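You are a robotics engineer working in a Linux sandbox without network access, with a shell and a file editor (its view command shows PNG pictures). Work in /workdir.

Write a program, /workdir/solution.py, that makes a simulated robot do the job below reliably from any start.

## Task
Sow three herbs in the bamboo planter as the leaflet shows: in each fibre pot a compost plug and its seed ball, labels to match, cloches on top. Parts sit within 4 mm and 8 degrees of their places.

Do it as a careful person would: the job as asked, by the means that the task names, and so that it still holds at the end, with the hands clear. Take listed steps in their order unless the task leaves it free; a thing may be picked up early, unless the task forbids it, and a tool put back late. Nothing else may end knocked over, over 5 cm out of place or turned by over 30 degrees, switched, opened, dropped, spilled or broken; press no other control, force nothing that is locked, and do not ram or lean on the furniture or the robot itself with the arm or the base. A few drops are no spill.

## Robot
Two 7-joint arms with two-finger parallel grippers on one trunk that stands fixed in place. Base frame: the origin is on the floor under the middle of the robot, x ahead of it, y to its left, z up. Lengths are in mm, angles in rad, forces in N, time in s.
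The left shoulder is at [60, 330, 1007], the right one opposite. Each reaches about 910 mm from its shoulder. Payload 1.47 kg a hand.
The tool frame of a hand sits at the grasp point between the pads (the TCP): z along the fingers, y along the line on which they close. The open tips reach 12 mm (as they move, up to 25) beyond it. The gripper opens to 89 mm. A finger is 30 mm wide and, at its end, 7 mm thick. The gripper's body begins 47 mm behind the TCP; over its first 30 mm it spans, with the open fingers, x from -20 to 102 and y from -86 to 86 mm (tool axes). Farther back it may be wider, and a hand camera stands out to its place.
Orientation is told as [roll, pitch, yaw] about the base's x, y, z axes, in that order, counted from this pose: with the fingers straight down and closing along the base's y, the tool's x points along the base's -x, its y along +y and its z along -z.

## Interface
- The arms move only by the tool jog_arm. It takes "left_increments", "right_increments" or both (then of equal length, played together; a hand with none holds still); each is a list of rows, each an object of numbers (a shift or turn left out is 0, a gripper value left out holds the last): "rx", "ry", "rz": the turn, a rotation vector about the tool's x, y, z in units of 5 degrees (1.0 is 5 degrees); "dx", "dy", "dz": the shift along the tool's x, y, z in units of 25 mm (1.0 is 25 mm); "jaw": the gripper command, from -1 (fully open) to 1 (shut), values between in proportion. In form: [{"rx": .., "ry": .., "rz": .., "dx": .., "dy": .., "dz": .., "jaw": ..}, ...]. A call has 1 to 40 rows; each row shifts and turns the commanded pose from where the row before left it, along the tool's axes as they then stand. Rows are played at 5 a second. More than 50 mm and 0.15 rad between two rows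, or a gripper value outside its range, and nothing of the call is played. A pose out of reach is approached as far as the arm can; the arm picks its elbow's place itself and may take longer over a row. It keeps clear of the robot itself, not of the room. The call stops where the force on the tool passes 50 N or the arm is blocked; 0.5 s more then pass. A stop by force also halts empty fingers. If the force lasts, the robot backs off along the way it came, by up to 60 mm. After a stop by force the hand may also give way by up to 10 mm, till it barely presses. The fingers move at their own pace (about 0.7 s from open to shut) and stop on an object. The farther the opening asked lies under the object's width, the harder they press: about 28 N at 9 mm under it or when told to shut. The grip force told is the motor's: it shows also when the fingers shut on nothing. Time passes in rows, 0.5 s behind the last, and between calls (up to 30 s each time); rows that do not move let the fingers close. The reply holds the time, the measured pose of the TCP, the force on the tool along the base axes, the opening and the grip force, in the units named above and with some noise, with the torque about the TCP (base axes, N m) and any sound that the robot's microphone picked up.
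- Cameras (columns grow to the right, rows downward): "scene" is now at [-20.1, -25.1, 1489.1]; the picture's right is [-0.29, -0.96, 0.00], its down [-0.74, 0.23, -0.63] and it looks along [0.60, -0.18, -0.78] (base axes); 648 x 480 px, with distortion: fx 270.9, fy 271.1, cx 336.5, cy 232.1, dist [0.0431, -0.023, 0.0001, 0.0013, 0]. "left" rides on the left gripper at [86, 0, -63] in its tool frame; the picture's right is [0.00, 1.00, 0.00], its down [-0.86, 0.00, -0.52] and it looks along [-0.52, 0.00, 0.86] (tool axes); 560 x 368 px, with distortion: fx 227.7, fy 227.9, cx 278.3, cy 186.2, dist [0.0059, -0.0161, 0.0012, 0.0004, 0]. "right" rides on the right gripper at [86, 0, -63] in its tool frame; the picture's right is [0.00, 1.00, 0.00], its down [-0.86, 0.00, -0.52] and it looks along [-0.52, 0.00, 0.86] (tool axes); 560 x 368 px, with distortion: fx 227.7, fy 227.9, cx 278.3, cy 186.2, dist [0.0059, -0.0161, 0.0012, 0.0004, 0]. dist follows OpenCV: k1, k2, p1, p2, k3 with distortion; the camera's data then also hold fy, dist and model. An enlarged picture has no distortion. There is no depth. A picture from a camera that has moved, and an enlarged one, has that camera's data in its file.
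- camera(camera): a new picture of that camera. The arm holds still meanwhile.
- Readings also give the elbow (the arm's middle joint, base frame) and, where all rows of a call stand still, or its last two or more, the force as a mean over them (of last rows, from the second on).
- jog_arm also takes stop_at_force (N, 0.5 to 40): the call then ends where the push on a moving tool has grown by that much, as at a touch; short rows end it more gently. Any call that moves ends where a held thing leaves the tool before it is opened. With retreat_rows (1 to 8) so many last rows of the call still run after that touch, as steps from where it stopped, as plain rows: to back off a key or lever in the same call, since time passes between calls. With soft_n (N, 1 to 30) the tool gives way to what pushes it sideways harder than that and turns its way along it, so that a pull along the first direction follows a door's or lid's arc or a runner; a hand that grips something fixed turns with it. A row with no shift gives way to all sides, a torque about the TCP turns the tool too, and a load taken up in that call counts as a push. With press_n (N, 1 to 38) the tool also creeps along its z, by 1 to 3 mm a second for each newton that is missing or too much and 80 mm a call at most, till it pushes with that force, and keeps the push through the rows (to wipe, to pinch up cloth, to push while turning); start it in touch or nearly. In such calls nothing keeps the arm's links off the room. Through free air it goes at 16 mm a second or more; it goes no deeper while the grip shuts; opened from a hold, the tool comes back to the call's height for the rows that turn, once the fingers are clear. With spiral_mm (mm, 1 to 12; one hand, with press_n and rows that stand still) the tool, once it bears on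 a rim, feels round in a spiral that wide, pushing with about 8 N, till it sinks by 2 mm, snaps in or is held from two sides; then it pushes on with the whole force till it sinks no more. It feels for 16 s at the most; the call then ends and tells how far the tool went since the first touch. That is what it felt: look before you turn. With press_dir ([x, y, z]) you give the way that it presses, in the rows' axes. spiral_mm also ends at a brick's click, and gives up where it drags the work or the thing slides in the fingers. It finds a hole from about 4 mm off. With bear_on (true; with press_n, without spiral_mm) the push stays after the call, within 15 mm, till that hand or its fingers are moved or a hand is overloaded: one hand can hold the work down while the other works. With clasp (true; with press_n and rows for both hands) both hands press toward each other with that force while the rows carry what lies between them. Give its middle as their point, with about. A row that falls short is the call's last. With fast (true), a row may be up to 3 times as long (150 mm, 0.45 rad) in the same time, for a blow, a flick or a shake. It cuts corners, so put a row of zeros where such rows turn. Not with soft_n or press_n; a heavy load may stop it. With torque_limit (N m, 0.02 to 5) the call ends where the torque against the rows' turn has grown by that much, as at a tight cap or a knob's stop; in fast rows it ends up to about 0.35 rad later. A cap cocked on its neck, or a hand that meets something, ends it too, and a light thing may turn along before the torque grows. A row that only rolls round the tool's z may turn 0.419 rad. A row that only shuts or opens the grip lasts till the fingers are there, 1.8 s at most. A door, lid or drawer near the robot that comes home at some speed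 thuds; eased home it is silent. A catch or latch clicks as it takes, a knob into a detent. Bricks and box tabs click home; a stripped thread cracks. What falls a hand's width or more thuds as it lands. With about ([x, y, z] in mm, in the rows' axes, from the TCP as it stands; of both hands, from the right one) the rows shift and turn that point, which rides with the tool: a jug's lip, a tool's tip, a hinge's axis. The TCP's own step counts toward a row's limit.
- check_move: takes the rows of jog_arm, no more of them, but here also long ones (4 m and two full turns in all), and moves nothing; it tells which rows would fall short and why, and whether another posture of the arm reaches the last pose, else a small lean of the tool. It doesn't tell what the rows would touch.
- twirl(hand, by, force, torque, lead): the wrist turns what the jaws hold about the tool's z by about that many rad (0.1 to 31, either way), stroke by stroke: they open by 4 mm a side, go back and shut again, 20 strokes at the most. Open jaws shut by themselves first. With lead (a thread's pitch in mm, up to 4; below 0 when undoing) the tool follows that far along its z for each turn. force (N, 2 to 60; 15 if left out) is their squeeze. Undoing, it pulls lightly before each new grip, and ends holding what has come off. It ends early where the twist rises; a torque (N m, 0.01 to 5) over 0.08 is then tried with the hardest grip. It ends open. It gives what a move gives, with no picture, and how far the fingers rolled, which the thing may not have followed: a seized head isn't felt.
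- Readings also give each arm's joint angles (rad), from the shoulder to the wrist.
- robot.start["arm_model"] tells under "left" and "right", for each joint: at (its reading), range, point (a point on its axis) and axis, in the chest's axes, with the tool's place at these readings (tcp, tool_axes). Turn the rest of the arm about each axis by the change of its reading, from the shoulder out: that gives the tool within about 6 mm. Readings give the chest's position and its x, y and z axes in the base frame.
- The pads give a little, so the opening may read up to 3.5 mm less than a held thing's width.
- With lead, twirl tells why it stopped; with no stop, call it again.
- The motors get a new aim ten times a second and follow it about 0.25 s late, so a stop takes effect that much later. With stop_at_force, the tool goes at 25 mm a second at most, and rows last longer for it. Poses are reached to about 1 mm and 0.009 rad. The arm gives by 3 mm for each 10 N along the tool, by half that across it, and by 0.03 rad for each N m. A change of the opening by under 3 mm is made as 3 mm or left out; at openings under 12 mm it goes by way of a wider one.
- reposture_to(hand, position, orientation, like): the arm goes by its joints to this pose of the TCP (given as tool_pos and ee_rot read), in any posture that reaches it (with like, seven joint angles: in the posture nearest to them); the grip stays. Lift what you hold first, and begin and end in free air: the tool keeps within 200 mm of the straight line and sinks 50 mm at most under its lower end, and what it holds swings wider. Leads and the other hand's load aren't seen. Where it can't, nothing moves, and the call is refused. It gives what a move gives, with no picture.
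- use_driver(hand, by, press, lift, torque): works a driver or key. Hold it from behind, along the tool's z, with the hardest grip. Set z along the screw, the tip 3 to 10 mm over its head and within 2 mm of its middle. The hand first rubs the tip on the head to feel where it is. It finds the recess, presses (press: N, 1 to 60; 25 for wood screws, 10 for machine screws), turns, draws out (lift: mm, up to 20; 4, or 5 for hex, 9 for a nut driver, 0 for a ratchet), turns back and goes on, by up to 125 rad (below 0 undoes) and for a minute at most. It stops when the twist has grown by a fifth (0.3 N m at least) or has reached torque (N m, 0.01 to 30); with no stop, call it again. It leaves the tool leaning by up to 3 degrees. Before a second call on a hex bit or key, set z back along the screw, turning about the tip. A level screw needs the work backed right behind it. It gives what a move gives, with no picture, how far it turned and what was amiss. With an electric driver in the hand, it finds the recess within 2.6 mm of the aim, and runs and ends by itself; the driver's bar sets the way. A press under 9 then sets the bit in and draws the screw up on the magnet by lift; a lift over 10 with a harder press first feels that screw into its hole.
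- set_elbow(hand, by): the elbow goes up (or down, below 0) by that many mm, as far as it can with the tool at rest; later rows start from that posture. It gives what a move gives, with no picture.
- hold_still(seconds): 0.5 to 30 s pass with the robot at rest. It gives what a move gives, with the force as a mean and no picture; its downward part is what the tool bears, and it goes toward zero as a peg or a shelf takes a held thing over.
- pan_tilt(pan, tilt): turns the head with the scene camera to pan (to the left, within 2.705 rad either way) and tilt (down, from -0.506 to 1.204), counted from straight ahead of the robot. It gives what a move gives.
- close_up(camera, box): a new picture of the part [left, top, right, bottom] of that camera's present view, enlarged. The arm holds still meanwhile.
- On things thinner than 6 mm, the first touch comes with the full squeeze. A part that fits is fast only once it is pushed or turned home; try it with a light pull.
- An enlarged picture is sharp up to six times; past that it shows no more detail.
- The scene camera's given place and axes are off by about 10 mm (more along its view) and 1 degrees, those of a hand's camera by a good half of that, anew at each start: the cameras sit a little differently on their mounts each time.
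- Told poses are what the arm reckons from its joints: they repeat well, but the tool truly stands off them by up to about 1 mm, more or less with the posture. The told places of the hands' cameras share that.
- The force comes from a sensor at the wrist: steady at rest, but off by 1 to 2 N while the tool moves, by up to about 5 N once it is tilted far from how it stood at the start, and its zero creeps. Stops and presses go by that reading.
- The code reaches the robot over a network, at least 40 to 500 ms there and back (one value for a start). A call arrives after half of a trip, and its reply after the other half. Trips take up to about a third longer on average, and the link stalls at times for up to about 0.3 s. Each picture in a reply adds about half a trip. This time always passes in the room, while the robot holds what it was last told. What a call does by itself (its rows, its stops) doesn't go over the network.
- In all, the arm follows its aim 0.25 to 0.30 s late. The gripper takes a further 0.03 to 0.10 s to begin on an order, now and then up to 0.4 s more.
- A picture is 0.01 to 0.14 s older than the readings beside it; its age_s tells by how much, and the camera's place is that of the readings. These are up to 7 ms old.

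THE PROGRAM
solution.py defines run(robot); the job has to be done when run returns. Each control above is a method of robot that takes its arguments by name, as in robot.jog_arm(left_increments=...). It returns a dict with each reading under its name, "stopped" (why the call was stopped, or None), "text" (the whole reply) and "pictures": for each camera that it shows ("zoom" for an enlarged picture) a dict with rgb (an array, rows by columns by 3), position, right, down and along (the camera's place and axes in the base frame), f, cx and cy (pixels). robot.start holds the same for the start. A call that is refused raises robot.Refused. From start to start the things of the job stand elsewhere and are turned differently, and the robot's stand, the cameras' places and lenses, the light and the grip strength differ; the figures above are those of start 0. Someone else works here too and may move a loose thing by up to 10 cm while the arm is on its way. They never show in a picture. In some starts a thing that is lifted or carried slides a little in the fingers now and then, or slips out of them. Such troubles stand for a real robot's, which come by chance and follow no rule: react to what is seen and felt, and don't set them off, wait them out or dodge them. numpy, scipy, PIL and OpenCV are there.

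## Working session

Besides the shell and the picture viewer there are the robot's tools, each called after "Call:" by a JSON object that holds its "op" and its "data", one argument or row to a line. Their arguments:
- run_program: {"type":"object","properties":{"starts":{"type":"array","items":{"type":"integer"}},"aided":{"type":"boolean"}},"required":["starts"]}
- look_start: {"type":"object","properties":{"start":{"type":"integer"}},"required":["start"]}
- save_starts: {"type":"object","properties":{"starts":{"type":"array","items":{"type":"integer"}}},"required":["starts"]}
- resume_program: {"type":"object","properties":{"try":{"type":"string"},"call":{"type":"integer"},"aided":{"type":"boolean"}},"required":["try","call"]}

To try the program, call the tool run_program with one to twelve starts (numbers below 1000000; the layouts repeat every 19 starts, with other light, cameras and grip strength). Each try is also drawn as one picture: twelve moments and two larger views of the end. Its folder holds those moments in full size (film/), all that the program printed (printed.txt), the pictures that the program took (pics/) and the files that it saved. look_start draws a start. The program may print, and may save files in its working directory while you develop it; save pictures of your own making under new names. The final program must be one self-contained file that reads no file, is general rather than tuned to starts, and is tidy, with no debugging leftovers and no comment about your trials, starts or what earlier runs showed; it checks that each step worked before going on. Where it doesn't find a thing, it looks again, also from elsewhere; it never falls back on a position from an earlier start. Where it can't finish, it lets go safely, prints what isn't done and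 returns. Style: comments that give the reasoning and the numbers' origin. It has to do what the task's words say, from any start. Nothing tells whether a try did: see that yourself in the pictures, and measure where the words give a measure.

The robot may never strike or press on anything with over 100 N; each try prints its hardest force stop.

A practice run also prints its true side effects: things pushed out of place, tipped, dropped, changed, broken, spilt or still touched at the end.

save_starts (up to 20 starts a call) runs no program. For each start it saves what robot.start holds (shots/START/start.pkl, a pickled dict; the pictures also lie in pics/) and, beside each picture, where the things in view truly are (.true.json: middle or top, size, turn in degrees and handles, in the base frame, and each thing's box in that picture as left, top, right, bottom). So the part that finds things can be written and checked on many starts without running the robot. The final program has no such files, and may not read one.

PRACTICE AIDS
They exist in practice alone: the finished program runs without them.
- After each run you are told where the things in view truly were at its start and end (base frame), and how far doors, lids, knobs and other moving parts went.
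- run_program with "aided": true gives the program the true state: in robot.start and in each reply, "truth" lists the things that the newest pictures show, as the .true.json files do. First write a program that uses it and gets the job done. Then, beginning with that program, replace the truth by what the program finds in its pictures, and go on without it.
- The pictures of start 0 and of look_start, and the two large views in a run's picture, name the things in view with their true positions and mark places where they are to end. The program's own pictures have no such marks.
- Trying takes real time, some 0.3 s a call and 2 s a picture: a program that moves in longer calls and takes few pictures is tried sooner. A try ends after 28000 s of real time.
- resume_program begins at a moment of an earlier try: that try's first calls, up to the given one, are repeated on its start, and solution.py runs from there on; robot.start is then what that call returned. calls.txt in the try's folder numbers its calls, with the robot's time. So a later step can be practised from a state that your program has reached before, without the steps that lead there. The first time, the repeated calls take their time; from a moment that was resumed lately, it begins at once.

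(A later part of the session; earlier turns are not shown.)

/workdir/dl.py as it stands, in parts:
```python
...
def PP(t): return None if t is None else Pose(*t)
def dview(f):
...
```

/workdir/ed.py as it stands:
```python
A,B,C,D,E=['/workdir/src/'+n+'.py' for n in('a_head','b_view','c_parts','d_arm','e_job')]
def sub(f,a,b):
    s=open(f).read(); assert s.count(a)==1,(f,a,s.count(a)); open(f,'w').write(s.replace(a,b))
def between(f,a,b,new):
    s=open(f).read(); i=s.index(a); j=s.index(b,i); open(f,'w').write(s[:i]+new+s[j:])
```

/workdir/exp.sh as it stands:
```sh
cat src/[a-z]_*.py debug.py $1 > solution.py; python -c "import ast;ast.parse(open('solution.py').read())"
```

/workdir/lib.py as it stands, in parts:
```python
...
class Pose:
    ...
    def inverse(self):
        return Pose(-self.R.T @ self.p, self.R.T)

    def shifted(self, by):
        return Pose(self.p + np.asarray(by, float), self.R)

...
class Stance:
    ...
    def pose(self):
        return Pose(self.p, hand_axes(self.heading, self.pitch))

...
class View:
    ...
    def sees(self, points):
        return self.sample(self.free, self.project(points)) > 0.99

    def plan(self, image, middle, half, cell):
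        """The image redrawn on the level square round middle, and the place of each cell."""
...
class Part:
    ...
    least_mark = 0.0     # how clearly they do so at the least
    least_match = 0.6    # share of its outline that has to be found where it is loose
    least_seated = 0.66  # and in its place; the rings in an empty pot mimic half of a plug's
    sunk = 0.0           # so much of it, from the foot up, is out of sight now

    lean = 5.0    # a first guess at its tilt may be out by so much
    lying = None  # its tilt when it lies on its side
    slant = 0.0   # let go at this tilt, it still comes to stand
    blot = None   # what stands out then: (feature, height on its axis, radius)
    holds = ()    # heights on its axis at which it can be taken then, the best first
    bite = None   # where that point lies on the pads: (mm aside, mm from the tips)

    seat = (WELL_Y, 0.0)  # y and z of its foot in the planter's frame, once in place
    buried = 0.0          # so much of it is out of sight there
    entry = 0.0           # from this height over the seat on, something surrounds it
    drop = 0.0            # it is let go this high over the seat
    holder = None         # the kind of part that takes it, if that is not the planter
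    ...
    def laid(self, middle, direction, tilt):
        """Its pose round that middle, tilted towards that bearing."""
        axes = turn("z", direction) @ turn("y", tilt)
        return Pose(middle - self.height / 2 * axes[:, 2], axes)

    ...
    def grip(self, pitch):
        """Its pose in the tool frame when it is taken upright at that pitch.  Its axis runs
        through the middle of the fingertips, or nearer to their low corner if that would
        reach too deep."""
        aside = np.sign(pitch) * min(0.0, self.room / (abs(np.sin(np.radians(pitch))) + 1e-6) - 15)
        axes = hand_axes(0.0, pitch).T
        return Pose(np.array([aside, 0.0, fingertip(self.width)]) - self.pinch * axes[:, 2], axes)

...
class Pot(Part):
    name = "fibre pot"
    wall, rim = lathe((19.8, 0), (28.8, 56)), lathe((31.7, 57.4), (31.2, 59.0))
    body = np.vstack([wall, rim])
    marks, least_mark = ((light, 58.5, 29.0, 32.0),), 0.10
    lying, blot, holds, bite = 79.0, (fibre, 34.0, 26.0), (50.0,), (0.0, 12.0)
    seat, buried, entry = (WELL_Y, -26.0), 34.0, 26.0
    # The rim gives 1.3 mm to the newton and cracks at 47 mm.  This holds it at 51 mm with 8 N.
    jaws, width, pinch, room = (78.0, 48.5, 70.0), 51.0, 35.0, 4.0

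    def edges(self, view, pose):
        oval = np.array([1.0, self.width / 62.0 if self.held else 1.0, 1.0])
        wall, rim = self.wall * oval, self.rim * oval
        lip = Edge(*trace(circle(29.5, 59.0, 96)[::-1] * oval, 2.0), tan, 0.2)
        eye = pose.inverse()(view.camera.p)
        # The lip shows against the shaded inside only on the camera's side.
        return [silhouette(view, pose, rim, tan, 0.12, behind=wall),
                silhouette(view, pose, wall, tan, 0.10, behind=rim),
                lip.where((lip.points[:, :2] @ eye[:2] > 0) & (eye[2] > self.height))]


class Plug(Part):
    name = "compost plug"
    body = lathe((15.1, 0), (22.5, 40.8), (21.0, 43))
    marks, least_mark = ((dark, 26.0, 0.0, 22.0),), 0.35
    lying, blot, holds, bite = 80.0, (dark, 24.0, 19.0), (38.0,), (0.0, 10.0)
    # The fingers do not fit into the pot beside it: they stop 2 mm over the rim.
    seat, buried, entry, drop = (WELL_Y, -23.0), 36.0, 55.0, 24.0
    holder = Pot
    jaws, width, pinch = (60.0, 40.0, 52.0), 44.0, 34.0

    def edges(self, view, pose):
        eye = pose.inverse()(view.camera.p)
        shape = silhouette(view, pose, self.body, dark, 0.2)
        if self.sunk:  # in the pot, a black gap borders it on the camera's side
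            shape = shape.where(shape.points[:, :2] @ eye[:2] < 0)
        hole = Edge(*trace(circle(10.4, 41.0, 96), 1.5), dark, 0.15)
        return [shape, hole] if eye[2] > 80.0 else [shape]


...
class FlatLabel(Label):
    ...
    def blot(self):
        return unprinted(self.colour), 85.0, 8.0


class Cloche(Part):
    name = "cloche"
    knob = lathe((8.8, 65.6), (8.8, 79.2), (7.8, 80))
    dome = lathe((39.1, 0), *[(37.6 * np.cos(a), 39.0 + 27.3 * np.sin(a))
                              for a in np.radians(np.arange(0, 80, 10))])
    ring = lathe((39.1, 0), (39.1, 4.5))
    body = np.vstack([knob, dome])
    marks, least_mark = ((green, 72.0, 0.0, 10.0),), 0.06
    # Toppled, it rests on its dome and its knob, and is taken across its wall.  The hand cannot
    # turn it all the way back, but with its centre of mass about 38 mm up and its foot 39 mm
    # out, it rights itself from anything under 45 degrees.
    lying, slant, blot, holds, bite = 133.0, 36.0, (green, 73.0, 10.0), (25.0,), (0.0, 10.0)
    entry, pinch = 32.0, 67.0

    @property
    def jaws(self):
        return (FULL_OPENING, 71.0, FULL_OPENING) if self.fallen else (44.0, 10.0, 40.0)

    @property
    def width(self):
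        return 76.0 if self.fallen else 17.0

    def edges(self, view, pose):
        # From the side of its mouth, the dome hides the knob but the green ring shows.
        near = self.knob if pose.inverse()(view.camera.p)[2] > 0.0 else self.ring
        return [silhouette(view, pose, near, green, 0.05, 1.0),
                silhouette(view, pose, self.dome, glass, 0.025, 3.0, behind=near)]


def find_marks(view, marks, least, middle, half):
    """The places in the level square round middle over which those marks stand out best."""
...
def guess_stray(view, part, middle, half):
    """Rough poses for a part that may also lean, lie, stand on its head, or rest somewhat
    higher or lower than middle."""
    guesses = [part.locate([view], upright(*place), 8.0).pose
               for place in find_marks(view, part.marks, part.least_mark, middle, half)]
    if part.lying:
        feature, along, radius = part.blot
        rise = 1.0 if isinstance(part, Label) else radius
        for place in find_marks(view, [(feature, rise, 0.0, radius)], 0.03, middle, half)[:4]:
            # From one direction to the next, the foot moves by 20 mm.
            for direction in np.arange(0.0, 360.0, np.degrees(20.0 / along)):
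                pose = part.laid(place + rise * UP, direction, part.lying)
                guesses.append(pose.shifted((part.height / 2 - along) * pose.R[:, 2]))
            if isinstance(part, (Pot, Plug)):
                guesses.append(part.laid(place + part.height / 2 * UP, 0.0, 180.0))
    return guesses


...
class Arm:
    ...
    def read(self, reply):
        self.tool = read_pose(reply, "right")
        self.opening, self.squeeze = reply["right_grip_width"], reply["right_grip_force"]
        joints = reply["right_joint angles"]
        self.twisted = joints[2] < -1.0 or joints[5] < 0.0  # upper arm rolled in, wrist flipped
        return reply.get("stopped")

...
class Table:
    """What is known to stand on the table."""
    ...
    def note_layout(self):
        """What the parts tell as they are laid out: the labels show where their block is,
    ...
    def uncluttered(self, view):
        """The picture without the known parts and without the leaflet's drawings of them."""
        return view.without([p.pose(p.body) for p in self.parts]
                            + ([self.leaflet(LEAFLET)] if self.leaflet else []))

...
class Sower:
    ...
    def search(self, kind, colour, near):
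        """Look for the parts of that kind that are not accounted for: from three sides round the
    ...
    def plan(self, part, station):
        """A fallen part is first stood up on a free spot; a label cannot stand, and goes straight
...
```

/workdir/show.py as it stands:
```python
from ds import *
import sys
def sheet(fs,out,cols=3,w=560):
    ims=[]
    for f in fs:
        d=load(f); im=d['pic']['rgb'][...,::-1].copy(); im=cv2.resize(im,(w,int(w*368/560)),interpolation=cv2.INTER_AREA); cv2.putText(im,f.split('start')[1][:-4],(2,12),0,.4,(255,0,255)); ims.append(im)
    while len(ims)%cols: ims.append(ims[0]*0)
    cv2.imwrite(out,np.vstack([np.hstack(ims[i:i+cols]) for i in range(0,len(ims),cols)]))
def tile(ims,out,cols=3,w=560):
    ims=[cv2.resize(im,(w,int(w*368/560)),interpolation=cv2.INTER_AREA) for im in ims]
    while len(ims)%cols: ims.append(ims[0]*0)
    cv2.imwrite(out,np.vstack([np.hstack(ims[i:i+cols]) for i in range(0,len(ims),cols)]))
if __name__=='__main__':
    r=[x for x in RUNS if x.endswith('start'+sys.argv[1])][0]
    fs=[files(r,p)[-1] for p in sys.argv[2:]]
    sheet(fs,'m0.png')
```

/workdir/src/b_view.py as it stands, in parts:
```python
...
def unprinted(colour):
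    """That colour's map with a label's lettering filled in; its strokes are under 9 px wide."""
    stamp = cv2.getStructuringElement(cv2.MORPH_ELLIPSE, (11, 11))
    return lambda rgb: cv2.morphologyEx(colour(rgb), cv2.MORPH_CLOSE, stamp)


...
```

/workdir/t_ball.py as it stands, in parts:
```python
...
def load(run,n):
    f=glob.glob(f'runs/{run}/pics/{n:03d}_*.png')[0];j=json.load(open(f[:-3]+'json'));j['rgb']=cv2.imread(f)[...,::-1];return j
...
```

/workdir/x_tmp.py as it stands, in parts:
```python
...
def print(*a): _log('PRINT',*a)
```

```bash
cd /workdir; cat > t_gap2.py <<'EOF'
from dl import *
import lib
S=[]
for run in sorted(glob.glob('runs/0[3-6]*')):
    k=0
    for f in sorted(glob.glob(run+'/*_search.pkl'))[:60:2]:
        d=load(f)
        if not d['truth'] or k>5: continue
        trs=[t for t in d['truth'] if 'pot' in t['name'] and t['tilt']>30]
        if not trs: continue
        e,v=dview(f);T=lib.Table(PP(e['planter']));T.parts=e['P'];T.leaflet=PP(e['leaflet']);v=T.uncluttered(v)
        for t in trs:
            c=np.array(t['centre'],float)
            if v.sees(c+np.array([[0,0,0],[25,0,0],[-25,0,0],[0,25,0],[0,-25,0]])).all(): S.append((f,v,T,c,t['tilt'],e['pose'][0]));k+=1
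print(len(S),[s[4] for s in S])
for rad in (26,30,33,36):
    o=[]
    for f,v,T,c,tilt,near in S:
        r=[]
        for z in (T.z,T.planter.p[2]):
            M=lib.find_marks(v,[(lib.fibre,26.,0.,rad)],0.03,np.r_[near[:2],z],320.)
            r+=[(i,round(np.linalg.norm((m-c)[:2]))) for i,m in enumerate(M) if np.linalg.norm((m-c)[:2])<16]
        o.append('%d/%d'%min(r) if r else '-')
    print(rad,' '.join(o))
EOF
python t_gap2.py
```

```text
30 [43, 43, 43, 43, 43, 43, 43, 79, 180, 79, 79, 79, 79, 180, 79, 46, 46, 46, 46, 46, 46, 40, 46, 50, 79, 79, 79, 79, 79, 40]
26 6/11 2/11 4/12 6/9 6/10 6/14 - 0/6 0/5 0/9 0/8 1/7 0/6 0/6 1/9 0/7 5/13 4/9 7/12 7/9 - 2/8 4/11 7/6 6/10 4/3 3/9 5/8 6/10 3/9
30 7/4 2/2 4/5 5/11 5/13 5/9 7/15 0/1 0/4 0/6 0/6 0/10 0/0 0/2 0/14 2/5 4/11 4/4 5/12 7/8 5/13 1/13 4/3 5/15 2/7 1/11 1/6 5/7 4/10 2/12
33 5/7 2/4 3/7 2/8 2/11 4/10 3/8 0/1 0/3 0/4 0/4 0/3 0/0 0/2 0/14 1/7 3/7 2/8 4/9 4/11 1/9 1/7 2/12 1/10 2/2 1/11 0/5 3/10 - 1/9
36 2/9 1/1 1/3 0/4 1/4 2/7 0/8 0/3 0/0 0/4 0/3 0/3 0/3 0/1 0/4 1/6 1/4 0/5 2/7 2/8 0/7 0/7 1/3 0/8 0/6 1/4 1/2 2/10 4/8 0/5
```

```bash
cd /workdir; python - <<'EOF'
from ed import *
sub(C,"    blot = None   # what stands out then: (feature, height on its axis, radius)","    blot = None   # what stands out then: (feature, height on its axis and over the ground, radius)")
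sub(C,"(fibre, 34.0, 26.0), (50.0,)","(fibre, 34.0, 26.0, 36.0), (50.0,)")
sub(C,"(dark, 24.0, 19.0), (38.0,)","(dark, 24.0, 19.0, 19.0), (38.0,)")
sub(C,"return unprinted(self.colour), 85.0, 8.0","return unprinted(self.colour), 85.0, 1.0, 8.0")
sub(C,"    lying, slant, blot, holds, bite = 133.0, 36.0, (green, 73.0, 10.0), (25.0,), (0.0, 10.0)","    lying, blot, holds, bite = 133.0, (green, 73.0, 10.0, 10.0), (25.0,), (0.0, 10.0)\n    slant = 36.0")
sub(C,'''        feature, along, radius = part.blot
        rise = 1.0 if isinstance(part, Label) else radius
''','''        feature, along, rise, radius = part.blot
''')
EOF
awk 'length>100' src/*.py; (echo "_SAB={'fibre pot':2,'compost plug':2};_SEED=1;_LO=7;_HI=10;_STOP='seed ball'"; cat x_sab.py) > x_tmp.py; sh exp.sh x_tmp.py
```

```text
(no output)
```

Call:
{"op": "run_program", "data": {
  "starts": [16,4,7,13,18],
  "aided": true
}}

```text
start 16: the program ran to its end; ended at 675 s after 294 calls; force stops 0; side effects: none; picture: runs/062_start16/film.png
truly, at the start (base frame, mm): bamboo planter middle [649.0, -228.0, 757.0], turned -57.0 degrees; fibre pot middle [388.0, -159.0, 769.0], turned -48.0 degrees; compost plug middle [335.0, -97.0, 761.0], turned -51.0 degrees; red seed ball middle [543.0, -303.0, 761.0], turned -38.0 degrees; red basil label middle [638.0, -406.0, 794.0], turned -43.0 degrees; clear cloche middle [756.0, -507.0, 780.0], turned -54.0 degrees; fibre pot middle [482.0, -105.0, 769.0], turned -45.0 degrees; compost plug middle [418.0, -71.0, 761.0], turned -45.0 degrees; yellow seed ball middle [464.0, -241.0, 761.0], turned -38.0 degrees; yellow dill label middle [674.0, -440.0, 794.0], turned -43.0 degrees; clear cloche middle [792.0, -381.0, 780.0], turned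 -57.0 degrees; fibre pot middle [522.0, -14.0, 769.0], turned -43.0 degrees; compost plug middle [479.0, 56.0, 761.0], turned -32.0 degrees; blue seed ball middle [504.0, -272.0, 761.0], turned -38.0 degrees; blue parsley label middle [601.0, -373.0, 794.0], turned -43.0 degrees; clear cloche middle [857.0, -557.0, 780.0], turned -29.0 degrees
truly, at the end (base frame, mm): bamboo planter middle [649.0, -228.0, 757.0], turned -57.0 degrees; fibre pot middle [641.0, -235.0, 777.0], turned -47.0 degrees; compost plug middle [592.0, -161.0, 772.0], turned 15.0 degrees; red seed ball middle [543.0, -303.0, 761.0], turned -38.0 degrees; red basil label middle [638.0, -406.0, 794.0], turned -43.0 degrees; clear cloche middle [756.0, -507.0, 780.0], turned -54.0 degrees; fibre pot middle [687.0, -309.0, 777.0], turned -46.0 degrees; compost plug middle [640.0, -235.0, 772.0], turned -75.0 degrees; yellow seed ball middle [464.0, -241.0, 761.0], turned -38.0 degrees; yellow dill label middle [674.0, -440.0, 794.0], turned -43.0 degrees; clear cloche middle [792.0, -381.0, 780.0], turned -57.0 degrees; fibre pot middle [594.0, -160.0, 777.0], turned -26.0 degrees; compost plug middle [689.0, -309.0, 772.0], turned -34.0 degrees; blue seed ball middle [503.0, -272.0, 761.0], turned -38.0 degrees; blue parsley label middle [601.0, -373.0, 794.0], turned -43.0 degrees; clear cloche middle [857.0, -557.0, 780.0], turned -29.0 degrees

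start 4: the program ran to its end; ended at 720 s after 357 calls; force stops 0; side effects: none; picture: runs/062_start4/film.png
truly, at the start (base frame, mm): bamboo planter middle [662.0, -196.0, 757.0], turned -45.0 degrees; fibre pot middle [392.0, -155.0, 769.0], turned -44.0 degrees; compost plug middle [321.0, -102.0, 761.0], turned -60.0 degrees; red seed ball middle [542.0, -341.0, 761.0], turned -47.0 degrees; red basil label middle [646.0, -406.0, 794.0], turned -64.0 degrees; clear cloche middle [766.0, -523.0, 780.0], turned -59.0 degrees; fibre pot middle [452.0, -85.0, 769.0], turned -40.0 degrees; compost plug middle [369.0, -44.0, 761.0], turned -66.0 degrees; yellow seed ball middle [474.0, -267.0, 761.0], turned -47.0 degrees; yellow dill label middle [668.0, -451.0, 794.0], turned -64.0 degrees; clear cloche middle [822.0, -352.0, 780.0], turned -57.0 degrees; fibre pot middle [558.0, 35.0, 769.0], turned -52.0 degrees; compost plug middle [464.0, 52.0, 761.0], turned -30.0 degrees; blue seed ball middle [508.0, -304.0, 761.0], turned -47.0 degrees; blue parsley label middle [624.0, -361.0, 794.0], turned -64.0 degrees; clear cloche middle [855.0, -473.0, 780.0], turned -42.0 degrees
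truly, at the end (base frame, mm): bamboo planter middle [662.0, -196.0, 757.0], turned -45.0 degrees; fibre pot middle [594.0, -143.0, 777.0], turned -40.0 degrees; compost plug middle [717.0, -266.0, 772.0], turned -60.0 degrees; red seed ball middle [538.0, -335.0, 761.0], turned -47.0 degrees; red basil label middle [646.0, -406.0, 794.0], turned -64.0 degrees; clear cloche middle [766.0, -523.0, 780.0], turned -59.0 degrees; fibre pot middle [717.0, -266.0, 777.0], turned -24.0 degrees; compost plug middle [654.0, -204.0, 772.0], turned 32.0 degrees; yellow seed ball middle [469.0, -263.0, 761.0], turned -45.0 degrees; yellow dill label middle [668.0, -451.0, 794.0], turned -64.0 degrees; clear cloche middle [822.0, -352.0, 780.0], turned -57.0 degrees; fibre pot middle [654.0, -204.0, 777.0], turned -56.0 degrees; compost plug middle [591.0, -142.0, 772.0], turned 30.0 degrees; blue seed ball middle [503.0, -299.0, 761.0], turned -46.0 degrees; blue parsley label middle [624.0, -361.0, 794.0], turned -64.0 degrees; clear cloche middle [855.0, -473.0, 780.0], turned -42.0 degrees

start 7: the program ran to its end; ended at 386 s after 203 calls; force stops 0; side effects: none; picture: runs/062_start7/film.png
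truly, at the start (base frame, mm): bamboo planter middle [644.0, -226.0, 757.0], turned -54.0 degrees; fibre pot middle [411.0, -162.0, 769.0], turned -41.0 degrees; compost plug middle [332.0, -113.0, 761.0], turned -20.0 degrees; red seed ball middle [539.0, -293.0, 761.0], turned -43.0 degrees; red basil label middle [605.0, -399.0, 794.0], turned -46.0 degrees; clear cloche middle [742.0, -472.0, 780.0], turned -35.0 degrees; fibre pot middle [481.0, -109.0, 769.0], turned -42.0 degrees; compost plug middle [381.0, -53.0, 761.0], turned -30.0 degrees; yellow seed ball middle [466.0, -225.0, 761.0], turned -43.0 degrees; yellow dill label middle [640.0, -434.0, 794.0], turned -46.0 degrees; clear cloche middle [827.0, -337.0, 780.0], turned -58.0 degrees; fibre pot middle [604.0, 24.0, 769.0], turned -69.0 degrees; compost plug middle [452.0, 44.0, 761.0], turned -31.0 degrees; blue seed ball middle [503.0, -259.0, 761.0], turned -43.0 degrees; blue parsley label middle [570.0, -363.0, 794.0], turned -46.0 degrees; clear cloche middle [863.0, -513.0, 780.0], turned -23.0 degrees
truly, at the end (base frame, mm): bamboo planter middle [644.0, -226.0, 757.0], turned -54.0 degrees; fibre pot middle [635.0, -232.0, 777.0], turned -120.0 degrees; compost plug middle [493.0, -173.0, 759.0], turned 46.0 degrees; red seed ball middle [539.0, -293.0, 761.0], turned -43.0 degrees; red basil label middle [605.0, -399.0, 794.0], turned -46.0 degrees; clear cloche middle [742.0, -472.0, 780.0], turned -35.0 degrees; fibre pot middle [687.0, -304.0, 777.0], turned -75.0 degrees; compost plug middle [545.0, -232.0, 759.0], turned 169.0 degrees; yellow seed ball middle [466.0, -225.0, 761.0], turned -43.0 degrees; yellow dill label middle [640.0, -434.0, 794.0], turned -46.0 degrees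; clear cloche middle [827.0, -337.0, 780.0], turned -58.0 degrees; fibre pot middle [584.0, -162.0, 777.0], turned -69.0 degrees; compost plug middle [686.0, -304.0, 772.0], turned -32.0 degrees; blue seed ball middle [503.0, -259.0, 761.0], turned -43.0 degrees; blue parsley label middle [570.0, -363.0, 794.0], turned -46.0 degrees; clear cloche middle [863.0, -513.0, 780.0], turned -23.0 degrees

start 13: the program ran to its end; ended at 415 s after 221 calls; force stops 0; side effects: none; picture: runs/062_start13/film.png
truly, at the start (base frame, mm): bamboo planter middle [691.0, -211.0, 757.0], turned -46.0 degrees; fibre pot middle [396.0, -176.0, 769.0], turned -44.0 degrees; compost plug middle [342.0, -106.0, 761.0], turned -73.0 degrees; red seed ball middle [553.0, -280.0, 761.0], turned -45.0 degrees; red basil label middle [653.0, -349.0, 794.0], turned -29.0 degrees; clear cloche middle [734.0, -481.0, 780.0], turned -36.0 degrees; fibre pot middle [476.0, -104.0, 769.0], turned -55.0 degrees; compost plug middle [392.0, -47.0, 761.0], turned -49.0 degrees; yellow seed ball middle [482.0, -210.0, 761.0], turned -45.0 degrees; yellow dill label middle [697.0, -373.0, 794.0], turned -29.0 degrees; clear cloche middle [813.0, -389.0, 780.0], turned -62.0 degrees; fibre pot middle [539.0, -27.0, 769.0], turned -69.0 degrees; compost plug middle [415.0, 36.0, 761.0], turned -33.0 degrees; blue seed ball middle [518.0, -245.0, 761.0], turned -45.0 degrees; blue parsley label middle [609.0, -325.0, 794.0], turned -29.0 degrees; clear cloche middle [908.0, -480.0, 780.0], turned -59.0 degrees
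truly, at the end (base frame, mm): bamboo planter middle [691.0, -211.0, 757.0], turned -46.0 degrees; fibre pot middle [684.0, -218.0, 777.0], turned -44.0 degrees; compost plug middle [744.0, -281.0, 772.0], turned -130.0 degrees; red seed ball middle [553.0, -280.0, 761.0], turned -42.0 degrees; red basil label middle [653.0, -349.0, 794.0], turned -29.0 degrees; clear cloche middle [734.0, -481.0, 780.0], turned -36.0 degrees; fibre pot middle [744.0, -282.0, 777.0], turned -60.0 degrees; compost plug middle [622.0, -154.0, 772.0], turned 93.0 degrees; yellow seed ball middle [482.0, -210.0, 761.0], turned -45.0 degrees; yellow dill label middle [697.0, -373.0, 794.0], turned -29.0 degrees; clear cloche middle [813.0, -389.0, 780.0], turned -62.0 degrees; fibre pot middle [623.0, -153.0, 777.0], turned -48.0 degrees; compost plug middle [683.0, -219.0, 772.0], turned -28.0 degrees; blue seed ball middle [517.0, -245.0, 761.0], turned -44.0 degrees; blue parsley label middle [609.0, -325.0, 794.0], turned -29.0 degrees; clear cloche middle [908.0, -480.0, 780.0], turned -59.0 degrees

start 18: the program ran to its end; ended at 559 s after 298 calls; force stops 0; side effects: none; picture: runs/062_start18/film.png
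truly, at the start (base frame, mm): bamboo planter middle [655.0, -230.0, 757.0], turned -34.0 degrees; fibre pot middle [402.0, -157.0, 769.0], turned -45.0 degrees; compost plug middle [338.0, -109.0, 761.0], turned -60.0 degrees; red seed ball middle [523.0, -291.0, 761.0], turned -40.0 degrees; red basil label middle [640.0, -403.0, 794.0], turned -42.0 degrees; clear cloche middle [756.0, -521.0, 780.0], turned -54.0 degrees; fibre pot middle [473.0, -89.0, 769.0], turned -42.0 degrees; compost plug middle [401.0, -37.0, 761.0], turned -63.0 degrees; yellow seed ball middle [447.0, -227.0, 761.0], turned -40.0 degrees; yellow dill label middle [676.0, -436.0, 794.0], turned -42.0 degrees; clear cloche middle [842.0, -346.0, 780.0], turned -36.0 degrees; fibre pot middle [540.0, -29.0, 769.0], turned -44.0 degrees; compost plug middle [478.0, 28.0, 761.0], turned -72.0 degrees; blue seed ball middle [485.0, -259.0, 761.0], turned -40.0 degrees; blue parsley label middle [603.0, -369.0, 794.0], turned -42.0 degrees; clear cloche middle [914.0, -462.0, 780.0], turned -21.0 degrees
truly, at the end (base frame, mm): bamboo planter middle [655.0, -230.0, 757.0], turned -34.0 degrees; fibre pot middle [649.0, -240.0, 777.0], turned -45.0 degrees; compost plug middle [650.0, -239.0, 772.0], turned -60.0 degrees; red seed ball middle [523.0, -291.0, 761.0], turned -40.0 degrees; red basil label middle [640.0, -403.0, 794.0], turned -42.0 degrees; clear cloche middle [756.0, -521.0, 780.0], turned -54.0 degrees; fibre pot middle [576.0, -189.0, 777.0], turned -104.0 degrees; compost plug middle [723.0, -287.0, 772.0], turned -64.0 degrees; yellow seed ball middle [447.0, -227.0, 761.0], turned -40.0 degrees; yellow dill label middle [676.0, -436.0, 794.0], turned -42.0 degrees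; clear cloche middle [842.0, -346.0, 780.0], turned -36.0 degrees; fibre pot middle [723.0, -287.0, 777.0], turned -52.0 degrees; compost plug middle [576.0, -189.0, 772.0], turned 16.0 degrees; blue seed ball middle [485.0, -259.0, 761.0], turned -40.0 degrees; blue parsley label middle [603.0, -369.0, 794.0], turned -42.0 degrees; clear cloche middle [914.0, -462.0, 780.0], turned -21.0 degrees
```

```bash
cd /workdir; python sm.py 062 | cut -c1-560; grep "PLAN comp\|STRAY True comp\|PRINT" runs/062_start7/log.txt | grep -v "Not done" | cut -c1-170 | tail -14; ls runs/062_start7/*.pkl | tail -8 | xargs -n1 basename | tr '\n' ' '; python dl.py 062_start7 $(ls runs/062_start7/*search.pkl | tail -4 | xargs -n1 basename | cut -c1-3 | sed -n '2p;4p')
```

```text
start13 n 15 pot:0.8/0 plug:1.4/1 centre 0 notdone 0
      27:SAB | 30:3: fibre pot slipped out of fingers. | 41:Pot [ 656 -223  772] 0 | 71:2: fibre pot slipped out of fingers. | 82:Pot [ 622 -152  746] 1 0 | 109:SAB | 112:3: compost plug slipped out of fingers. | 123:Plug [529 -52 753] 80 | 147:Plug [ 529 -166  738] 0 | 202:Plug [407  -5 738] 0
start16 n 15 pot:1.2/0 plug:0.9/1 centre 1 notdone 0
      29:SAB | 32:3: fibre pot slipped out of fingers. | 43:Pot [ 609 -229   773] 0 | 72:2: fibre pot slipped out of fingers. | 83:Pot [ 591 -147  766] 42 | 118:Pot [502 -61 739] 0 | 145:SAB | 148:3: compost plug slipped out of fingers. | 159:Plug [ 545 -207  754] 80 | 183:Plug [ 555 -114  754] 80 | 213:2: compost plug is not where it was. | 222:Plug [ 565  -219  754] 80 | 241:Plug [335 -95 739] 0 | 277:Plug [479  55 739] 0
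start18 n 15 pot:1.3/0 plug:1.2/1 centre 3 notdone 0
      30:SAB | 33:3: fibre pot slipped out of fingers. | 44:Pot [ 644  -176  772 ] 0 | 73:2: fibre pot slipped out of fingers. | 84:Pot [ 585  -184  763] 40 | 118:Pot [540 -30 738 ] 0 | 144:SAB | 147:3: compost plug slipped out of fingers. | 158:Plug [ 591 -103  753] 80 | 182:Plug [ 504 -117  738 ] 0 | 254:Plug [416 -52 753] 80 | 272:Plug [402 -37  738 ] 0
start4 n 15 pot:1.3/0 plug:1.2/1 centre 0 notdone 0
      27:SAB | 30:3: fibre pot slipped out of fingers. | 41:Pot [ 584 -175  771] 0 | 72:2: fibre pot slipped out of fingers. | 83:Pot [ 612 -104  771] 0 | 124:SAB | 127:3: compost plug slipped out of fingers. | 138:Plug [ 489 -144  780] 180 | 162:Plug [ 502 -203  752] 80 | 201:Plug [467  48 737] 0 | 227:1: hand was stopped on its way. | 240:Plug [ 493 -144  780] 180 | 259:Plug [457 -49 752] 80 | 277:Plug [ 322 -103  737] 0 | 289:1: compost plug slipped out of fingers. | 300:Plug [524  -22 780] 180 | 318:Plug [438 -29 752] 80 | 338:Plug [ 324 -103  737] 0
start7 n 15 pot:1.0/0 plug:1.2/1 centre 0 notdone 11
      27:SAB | 30:3: fibre pot slipped out of fingers. | 41:Pot [ 572.   -196  773] 0 | 70:2: fibre pot slipped out of fingers. | 81:Pot [ 622 -232  765 ] 38 | 101:Pot [ 410 -162  739] 0 | 148:SAB | 151:3: compost plug slipped out of fingers. | 162:Plug [ 526 -185  754] 80 | 184:Plug [ 554 -213  754] 80 | 201:The hand finds no compost plug that it can get a
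[184 350s] STRAY True compost plug Plug [ 554.87 -213.47  754.76] 80 None | est-true [ 0.04 -0.22 -0.5 ] tilt 80
[184 350s] PLAN compost plug 2 [453.  43. 740.] Plug tilt 0 take 120 0 put 120 0 [ 686. -304.  832.] True
[201 380s] PLAN compost plug 1 [ 555. -213.  755.] Plug tilt 80 none
[201 380s] PLAN compost plug 1 [ 527. -186.  755.] Plug tilt 80 none
[201 380s] PRINT The hand finds no compost plug that it can get at.
[201 380s] PLAN compost plug 0 [ 555. -213.  755.] Plug tilt 80 none
[201 380s] PLAN compost plug 0 [ 527. -186.  755.] Plug tilt 80 none
[201 380s] PRINT The hand finds no compost plug that it can get at.
[201 380s] PLAN compost plug 1 [ 555. -213.  755.] Plug tilt 80 none
[201 380s] PLAN compost plug 1 [ 527. -186.  755.] Plug tilt 80 none
[201 380s] PRINT The hand finds no compost plug that it can get at.
[201 380s] PLAN compost plug 0 [ 555. -213.  755.] Plug tilt 80 none
[201 380s] PLAN compost plug 0 [ 527. -186.  755.] Plug tilt 80 none
[201 380s] PRINT The hand finds no compost plug that it can get at.
039_Plug_take.pkl 040_.pkl 041_search.pkl 042_search.pkl 043_Plug_take.pkl 044_Plug_take.pkl 045_Plug2_line_up.pkl 046_Plug2_inspect.pkl 
```

View /workdir/m0.png

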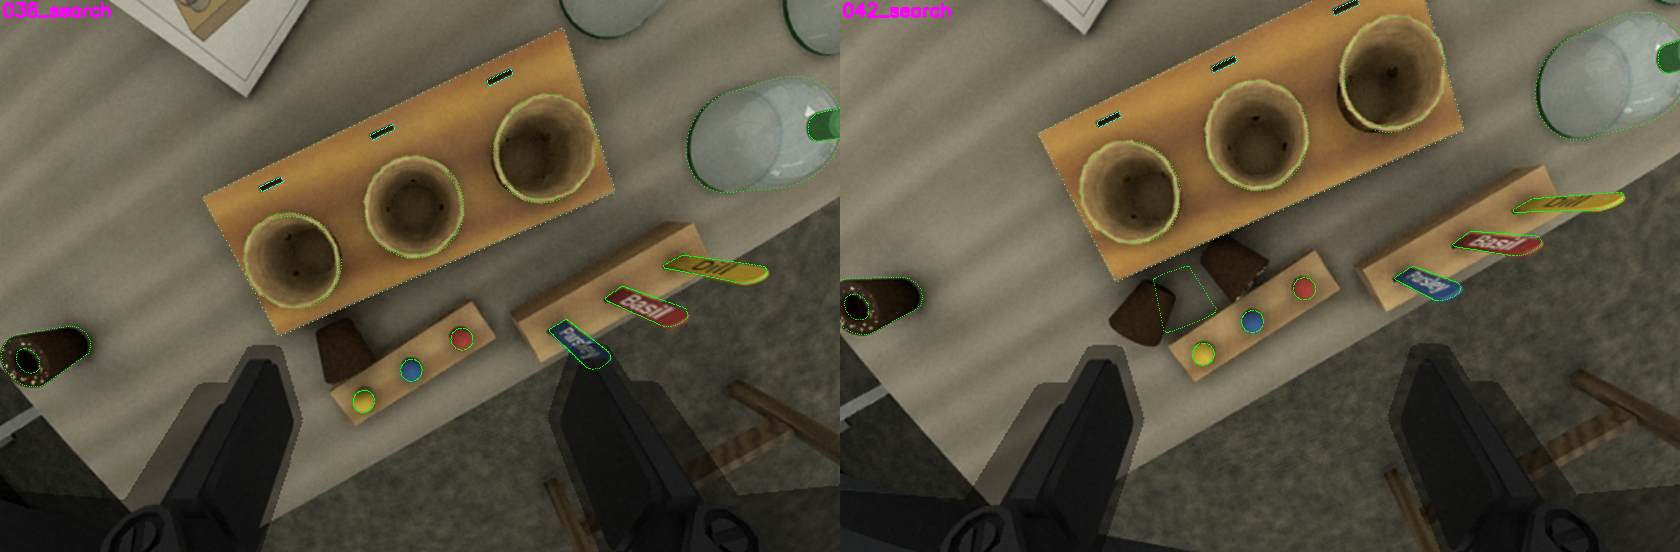

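```bash
cd /workdir; cat src/[a-z]_*.py > lib.py; cat src/d_arm.py; cat > t_gapplan.py <<'EOF'
from dl import *
import lib,time
class W(lib.Sower):
    def __init__(s,T): s.table=T
for run,n in (('062_start7','042'),('062_start18','040')):
    f=sorted(glob.glob(f'runs/{run}/*Plug_take.pkl'))[0];e,v=dview(f)
    T=lib.Table(PP(e['planter']));T.leaflet=PP(e['leaflet'])
    e0,_=dview(sorted(glob.glob(f'runs/{run}/*Pot_take.pkl'))[0]);T.parts=e0['P'];T.note_layout()
    T.parts=[p for p in e['P'] if not isinstance(p,lib.Plug)];w=W(T)
    for x,y in ((-170,-40),(-165,-85),(-120,-85),(-70,-85),(-20,-85),(40,-85),(-100,85)):
        o=''
        for d in range(0,360,30):
            p=lib.Plug();p.pose=p.laid(T.planter([x,y,0]),T.planter.yaw+d,80.);p.pose=p.pose.shifted((T.z-p.pose(p.body)[:,2].min())*lib.UP);p.stray=True;T.parts.append(p)
            r=w.plan(p,1);o+='.' if r is None else 'o';T.parts.remove(p)
        print(run,x,y,o,flush=True)
EOF
timeout 560 python t_gapplan.py
```

```text
# ---------------------------------------------------------------------------- the robot

class Setback(Exception):
    """A step did not work; the job may go on after a new look."""


class NoWay(Setback):
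    """No way to a stance is both free and within reach; nothing has moved."""


def read_pose(reply, hand):
    return Pose(np.array(reply[f"{hand}_tool_pos"], float),
                Rotation.from_euler("xyz", reply[f"{hand}_ee_rot"]).as_matrix() @ FINGERS_DOWN)


def rows_through(start, poses):
    """Rows for jog_arm, in its units of 25 mm and 5 degrees."""
    rows = []
    for before, pose in zip([start] + poses, poses):
        step = before.inverse() @ pose
        values = np.r_[step.p / 25.0, Rotation.from_matrix(step.R).as_rotvec(degrees=True) / 5.0]
        rows.append(dict(zip(("dx", "dy", "dz", "rx", "ry", "rz"), values.tolist())))
    return rows


class Arm:
    """The right arm, its gripper and its camera."""

    def __init__(self, robot):
        self.robot = robot
        self.read(robot.start)
        self.aim = self.tool
        self.lens = View(robot.start["pictures"]["right"])
        self.camera_in_tool = self.tool.inverse() @ self.lens.told
        self.mount, self.gains = None, 1.0  # set by the calibration
        self.load, self.grip = None, None   # the part in the hand and its pose there
        self.source = None                  # the stance at which it was taken

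    def read(self, reply):
        self.tool = read_pose(reply, "right")
        self.opening, self.squeeze = reply["right_grip_width"], reply["right_grip_force"]
        joints = reply["right_joint angles"]
        self.twisted = joints[2] < -1.0 or joints[5] < 0.0  # upper arm rolled in, wrist flipped
        return reply.get("stopped")

    @property
    def stance(self):
        return Stance.of(self.tool)

    def take_home_posture(self):
        """Elbow up and wrist unflipped, off to the right where the head sees past the arm.
        From this posture all of the table is reached without a change of branch."""
        self.read(self.robot.reposture_to(
            hand="right", position=[400.0, -560.0, 1100.0], orientation=[0.0, 0.0, 1.05],
            like=[-1.0, -0.2, 0.4, 1.9, 0.1, 1.5, 1.5]))
        self.aim = self.tool

    def set_jaws(self, opening):
        if abs(opening - self.opening) > 1.0:
            self.read(self.robot.jog_arm(
                right_increments=[{"jaw": float(1.0 - 2.0 * opening / FULL_OPENING)}]))

    def holds_something(self):
        """Empty fingers reach the opening asked without force, or shut on each other.  A soft
        pot can make the force flicker, so a low reading is taken again."""
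        if self.squeeze < 1.5:
            self.read(self.robot.hold_still(seconds=0.5))
        return self.squeeze > 1.5 and self.opening > 1.0

    def move(self, *goals, pace=40.0, touch=None):
        """Go straight from goal to goal and come to rest.  With touch, stop at that force.
        Returns whether the way was free."""
        poses = [step.pose for start, goal in zip((self.stance,) + goals, goals)
                 for step in start.steps_to(goal, pace)]
        poses += poses[-1:] * 2
        limit = {} if touch is None else {"stop_at_force": touch}
        while poses:
            # Rows go on from the last aim.  The joints stick within some 0.6 mm of it, so
            # only half of the last miss is made up for: all of it would set them hunting.
            miss = self.aim.inverse() @ self.tool
            half = Rotation.from_rotvec(Rotation.from_matrix(miss.R).as_rotvec() / 2).as_matrix()
            rows = rows_through(self.aim @ Pose(miss.p / 2, half), poses[:40])
            stopped = self.read(self.robot.jog_arm(right_increments=rows, **limit))
            self.aim = poses[:40][-1]
            if not stopped and np.linalg.norm(self.aim.p - self.tool.p) > 15.0:
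                # The arm also halts where its elbow nears the trunk; raising that frees it.
                stopped = True
                self.read(self.robot.set_elbow(hand="right", by=200.0))
            if stopped:
                self.aim = self.tool
            if self.load and not self.holds_something():
                raise Setback(f"the {self.load} slipped out of the fingers")
            if stopped:
                return False
            poses = poses[40:]
        return True

    def slide(self, way, force):
        """Shift the tool by way while it presses on what it touches with that force."""
        poses = [self.tool.shifted(share * way) for share in (0, 0, 0.25, 0.5, 0.75, 1, 1, 1)]
        self.read(self.robot.jog_arm(right_increments=rows_through(self.tool, poses),
                                     press_n=force))
        self.aim = self.tool

    def settle_at(self, goal, within=1.0, point=(0.0, 0.0, 0.0), along=np.eye(3)):
        """Bring a point of the tool to where it is at goal, to within so much along those
        directions.  A touch of 8 N, well over the sensor's drift in motion, calls that off."""
        for _ in range(6):
            miss = goal.pose(point) - self.tool(point)
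            if np.linalg.norm(along @ miss) < within and np.linalg.norm(miss) < 1.5 \
                    and np.linalg.norm(goal.p - self.tool.p) < 1.5:
                return
            if not self.move(goal, pace=10.0, touch=8.0):
                raise Setback("the hand was stopped on its way")
        if np.linalg.norm(goal.p - self.tool.p) > 3.0:
            raise Setback("the hand did not get to its place")

    def look(self, at=None, span=None):
        """A picture from the hand: all of its view, or span mm of it round a point."""
        if at is None:
            picture = self.robot.camera(camera="right")["pictures"]["right"]
        else:
            self.lens.camera = self.tool @ self.camera_in_tool @ (self.mount or Pose(np.zeros(3)))
            picture = close_up(self.robot, "right", self.lens, at, span)
        view = View(picture, self.mount, self.gains)
        self.tool = view.told @ self.camera_in_tool.inverse()
        for box in hand_boxes(self.opening)[:6]:
            view.hide(self.tool(box_corners(*box)), 2.0 if self.mount else 7.0)
        return view


def close_up(robot, camera, view, at, span):
    """An enlarged picture of what lies within span mm round a point of that camera's view."""
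    size = view.size * np.clip(span * view.scale(at) / view.size[0], 1 / 6, 1.0)
    corner = np.clip(view.project(at) - size / 2, 0, view.size - size)
    box = [int(v) for v in np.r_[corner, corner + size]]
    return robot.close_up(camera=camera, box=box)["pictures"]["zoom"]


def park_left_arm(robot):
    """Straight out to its own side, at a height where nothing stands."""
    start = read_pose(robot.start, "left")
    goal = np.array([400.0, 330.0, 1100.0])
    count = int(np.linalg.norm(goal - start.p) / 40.0) + 1
    poses = [start.shifted((goal - start.p) * (i + 1) / count) for i in range(count)]
    robot.jog_arm(left_increments=rows_through(start, poses))
062_start7 -170 -40 o...ooooo...
062_start7 -165 -85 oooo.oooooo.
062_start7 -120 -85 ...o...oooo.
062_start7 -70 -85 ...o.....oo.
062_start7 -20 -85 ...o.....oo.
062_start7 40 -85 .........oo.
062_start7 -100 85 ..ooo.......
062_start18 -170 -40 o...ooooo...
062_start18 -165 -85 .ooo.o.oo...
062_start18 -120 -85 ...o....oo..
062_start18 -70 -85 ...o....oo..
062_start18 -20 -85 ........ooo.
062_start18 40 -85 ........oo..
062_start18 -100 85 ..ooo.......
```

```bash
cd /workdir; cat > t_slips.py <<'EOF'
import glob,re,numpy as np
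seen=set()
for f in sorted(glob.glob('runs/0[2-6]*/log.txt')):
    L=open(f).read().split('\n');pl=None
    for i,l in enumerate(L):
        m=re.search(r'(?:SURVEY \d+|planter True) \[(.*?)\] (\S+)',l)
        if m: pl=(np.array(m[1].split(),float),np.radians(float(m[2])))
        if 'PRINT' in l and ('slipped' in l or 'not in the fingers' in l) and not any('SABOT' in x for x in L[max(0,i-4):i]):
            prev=next((x for x in L[i-1::-1] if ' move ' in x or ' jaws ' in x),'');nx=next((x for x in L[i:i+60] if 'STRAY True' in x),'')
            m=re.search(r'STRAY True .*?([A-Z]\w+) \[(.*?)\] (\d+) (\S+)',nx);o='lost'
            if m and pl:
                p=np.array(m[2].split(),float)-pl[0];c,s=np.cos(pl[1]),np.sin(pl[1]);o=f'at {c*p[0]+s*p[1]:.0f},{-s*p[0]+c*p[1]:.0f},{p[2]:.0f} tilt {m[3]} {m[4]}'
            stage='lift' if 'jaws' in prev else 'travel' if "'pace': 12.0" in prev else 'over'
            print(f[5:-8],re.sub(r'.*: the (.*?) (slipped|is not).*',r'\1',l),stage,o)
EOF
python t_slips.py
```

```text
023_start12 compost plug lift lost
023_start14 cloche travel lost
037_start21 yellow label lift at 160,-116,-26 tilt 2 None
037_start22 blue label lift at 42,-128,-26 tilt 3 None
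037_start31 cloche travel lost
038_start4 yellow label travel at 2,-193,-18 tilt 99 None
038_start9 fibre pot over at -171,-101,-34 tilt 0 None
038_start9 compost plug travel at -280,-259,-19 tilt 80 None
038_start9 blue label lift at 65,-69,-33 tilt 67 None
039_start50 fibre pot travel at -198,-36,-14 tilt 79 None
040_start58 red label lift at 82,-113,-26 tilt 2 None
040_start60 compost plug travel at -341,44,-19 tilt 80 None
041_start62 compost plug travel at -312,-138,-34 tilt 0 None
042_start14 red label travel at -336,-15,-33 tilt 90 None
042_start4 yellow label lift at 185,-170,-26 tilt 4 None
042_start9 fibre pot over at -170,-101,-34 tilt 0 None
043_start64 yellow label lift at 166,-123,-26 tilt 4 None
043_start72 yellow label travel at 146,-103,-26 tilt 7 None
043_start72 cloche travel lost
044_start72 [4 481s] PRINT the cloche slipped out of the fingers [ 726.8 -419.3  915.7] travel lost
056_start6 fibre pot over at -268,-79,-14 tilt 79 None
059_start14 fibre pot over at -239,11,-34 tilt 0 None
062_start4 compost plug travel at -220,27,9 tilt 180 None
```

```bash
cd /workdir; sed -n '/^def fingertip/,$p' src/a_head.py | head -120; cat > t_gapplan.py <<'EOF'
from dl import *
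import lib,time,sys
from multiprocessing import Pool
class W(lib.Sower):
    def __init__(s,T): s.table=T
def job(a):
    run,K,x,y=a;K=getattr(lib,K)
    e,v=dview(sorted(glob.glob(f'runs/{run}/*{K.__name__}_take.pkl'))[0])
    T=lib.Table(PP(e['planter']));T.leaflet=PP(e['leaflet'])
    e0,_=dview(sorted(glob.glob(f'runs/{run}/*Pot_take.pkl'))[0]);T.parts=e0['P'];T.note_layout()
    T.parts=[p for p in e['P'] if not isinstance(p,K)];w=W(T);o='';t=time.time()
    for d in range(0,360,30):
        p=K();p.pose=p.laid(T.planter([x,y,0]),T.planter.yaw+d,p.lying);p.pose=p.pose.shifted((T.z-p.pose(p.body)[:,2].min())*lib.UP);p.stray=True
        L=T.planter.inverse()(p.pose(p.body))
        if ((np.abs(L[:,:2])<lib.PLANTER_HALF-1).all(1)&(L[:,2]<0)).any(): o+='x';continue
        T.parts.append(p);r=w.plan(p,1);o+='.' if r is None else 'o' if r.grip is not None and abs(r.grip.R[1,2])<.1 else 's';T.parts.remove(p)
    return f'{run} {K.__name__} {x} {y} {o} {(time.time()-t)/12:.1f}s'
P={'Pot':((-172,-40),(-185,0),(-175,-90),(-110,-95),(-60,-95),(-100,95)),'Plug':((-165,-40),(-180,0),(-165,-85),(-120,-85),(-70,-85),(20,-85),(-100,85))}
for o in Pool(2).imap(job,[(r,K,x,y) for K in sys.argv[1:] for r in('062_start18',) for x,y in P[K]]): print(o,flush=True)
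EOF
OMP_NUM_THREADS=1 timeout 560 python t_gapplan.py Pot Plug
```

```text
def fingertip(opening):
    """How far the tips reach beyond the TCP: they swing on 55 mm links, from 12 mm when
    wide open to 25 mm at an opening of 18 mm."""
    return np.sqrt(55.0 ** 2 - (opening / 2 - 9.0) ** 2) - 30.0


def hand_boxes(opening):
    """The hand as boxes (low corner, high corner) in the tool frame; the first six are the
    fingers and their links.  Measured on pictures of the hand from the side."""
    tip, half = fingertip(opening), opening / 2
    elbow = 58.0 + 0.32 * opening
    boxes = []
    for near, far, wide, top, bottom in ((half, half + 7.0, 15.0, tip - 42.0, tip),
                                         (half, half + 14.0, 15.0, tip - 47.0, tip - 14.0),
                                         (half, elbow, 18.0, -90.0, tip - 45.0)):
        boxes.append(((-wide, near, top), (wide, far, bottom)))
        boxes.append(((-wide, -far, top), (wide, -near, bottom)))
    boxes.append(((-22.0, -52.0, -77.0), (22.0, 52.0, -47.0)))     # body
    boxes.append(((-40.0, -52.0, -160.0), (40.0, 52.0, -77.0)))
    boxes.append(((20.0, -18.0, -110.0), (103.0, 18.0, -47.0)))    # camera and bracket
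    boxes.append(((-52.0, -52.0, -290.0), (52.0, 52.0, -160.0)))   # wrist
    return boxes


def clearance(tool, boxes, points):
    """The least distance from boxes that ride with the tool to any of the points."""
    local = tool.inverse()(points)[:, None]
    low, high = np.array(boxes).transpose(1, 0, 2)
    return float(np.linalg.norm(np.maximum(np.maximum(low - local, local - high), 0), axis=2).min())


def lowest(tool, boxes):
    return min(tool(box_corners(*box))[:, 2].min() for box in boxes)


@dataclass
class Stance:
    """A pose of the hand with its fingers closing along a level line."""
    p: np.ndarray
    heading: float
    pitch: float = 0.0

    def __post_init__(self):
        # The last joint cannot swing the camera past the side of the shoulder.  Counting
        # headings from there makes each turn take the way round that is open.
        self.outward = bearing(self.p - SHOULDER)
        self.heading = self.outward + (self.heading - self.outward) % 360.0

    @classmethod
    def of(cls, pose):
        return cls(pose.p, bearing(pose.R[:, 1]) - 90.0,
                   float(np.degrees(np.arctan2(pose.R[2, 0], -pose.R[2, 2]))))

    @property
    def pose(self):
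        return Pose(self.p, hand_axes(self.heading, self.pitch))

    def raised(self, by):
        return Stance(self.p + by * UP, self.heading, self.pitch)

    def aside(self, by):
        return Stance(self.pose([0.0, by, 0.0]), self.heading, self.pitch)

    def spare_reach(self):
        """How much farther the arm could stretch.  From the arm's model: 649 mm from the
        shoulder to a wrist joint that lies 247 mm behind the TCP and 76 mm off its axis."""
        if abs(self.heading - self.outward - 180.0) > 150.0:
            return -np.inf
        axis = self.pose.R[:, 2]
        wrist = self.p - 247.0 * axis - SHOULDER
        along = wrist @ axis
        return 649.0 - np.hypot(along, np.linalg.norm(wrist - along * axis) - 76.0)

    def steps_to(self, goal, pace):
        """Stances on the straight way, at most pace mm and 7 degrees apart."""
        shift, swing, tip = goal.p - self.p, goal.heading - self.heading, goal.pitch - self.pitch
        count = int(max(np.linalg.norm(shift) / pace, np.hypot(swing, tip) / 7.0)) + 1
        return [Stance(self.p + t * shift, self.heading + t * swing, self.pitch + t * tip)
                for t in np.arange(1, count + 1) / count]
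062_start18 Pot -172 -40 oxx.oxoxo.xx 0.3s
062_start18 Pot -185 0 o..oooooo... 0.7s
062_start18 Pot -175 -90 o.ooooooo.o. 1.1s
062_start18 Pot -110 -95 oxxoxxooo.o. 0.6s
062_start18 Pot -60 -95 oxxoxxoooooo 0.6s
062_start18 Pot -100 95 ooooo.oxxoxx 0.3s
062_start18 Plug -165 -40 oxx..oooo.xx 0.6s
062_start18 Plug -180 0 oo..ooooo..o 1.0s
062_start18 Plug -165 -85 .ooo.o.oo... 0.5s
062_start18 Plug -120 -85 .xxoxx..oo.. 0.2s
062_start18 Plug -70 -85 .xxoxx..oo.. 0.4s
062_start18 Plug 20 -85 .xx.xx...oo. 0.2s
062_start18 Plug -100 85 ..ooo..xx.xx 0.2s
```

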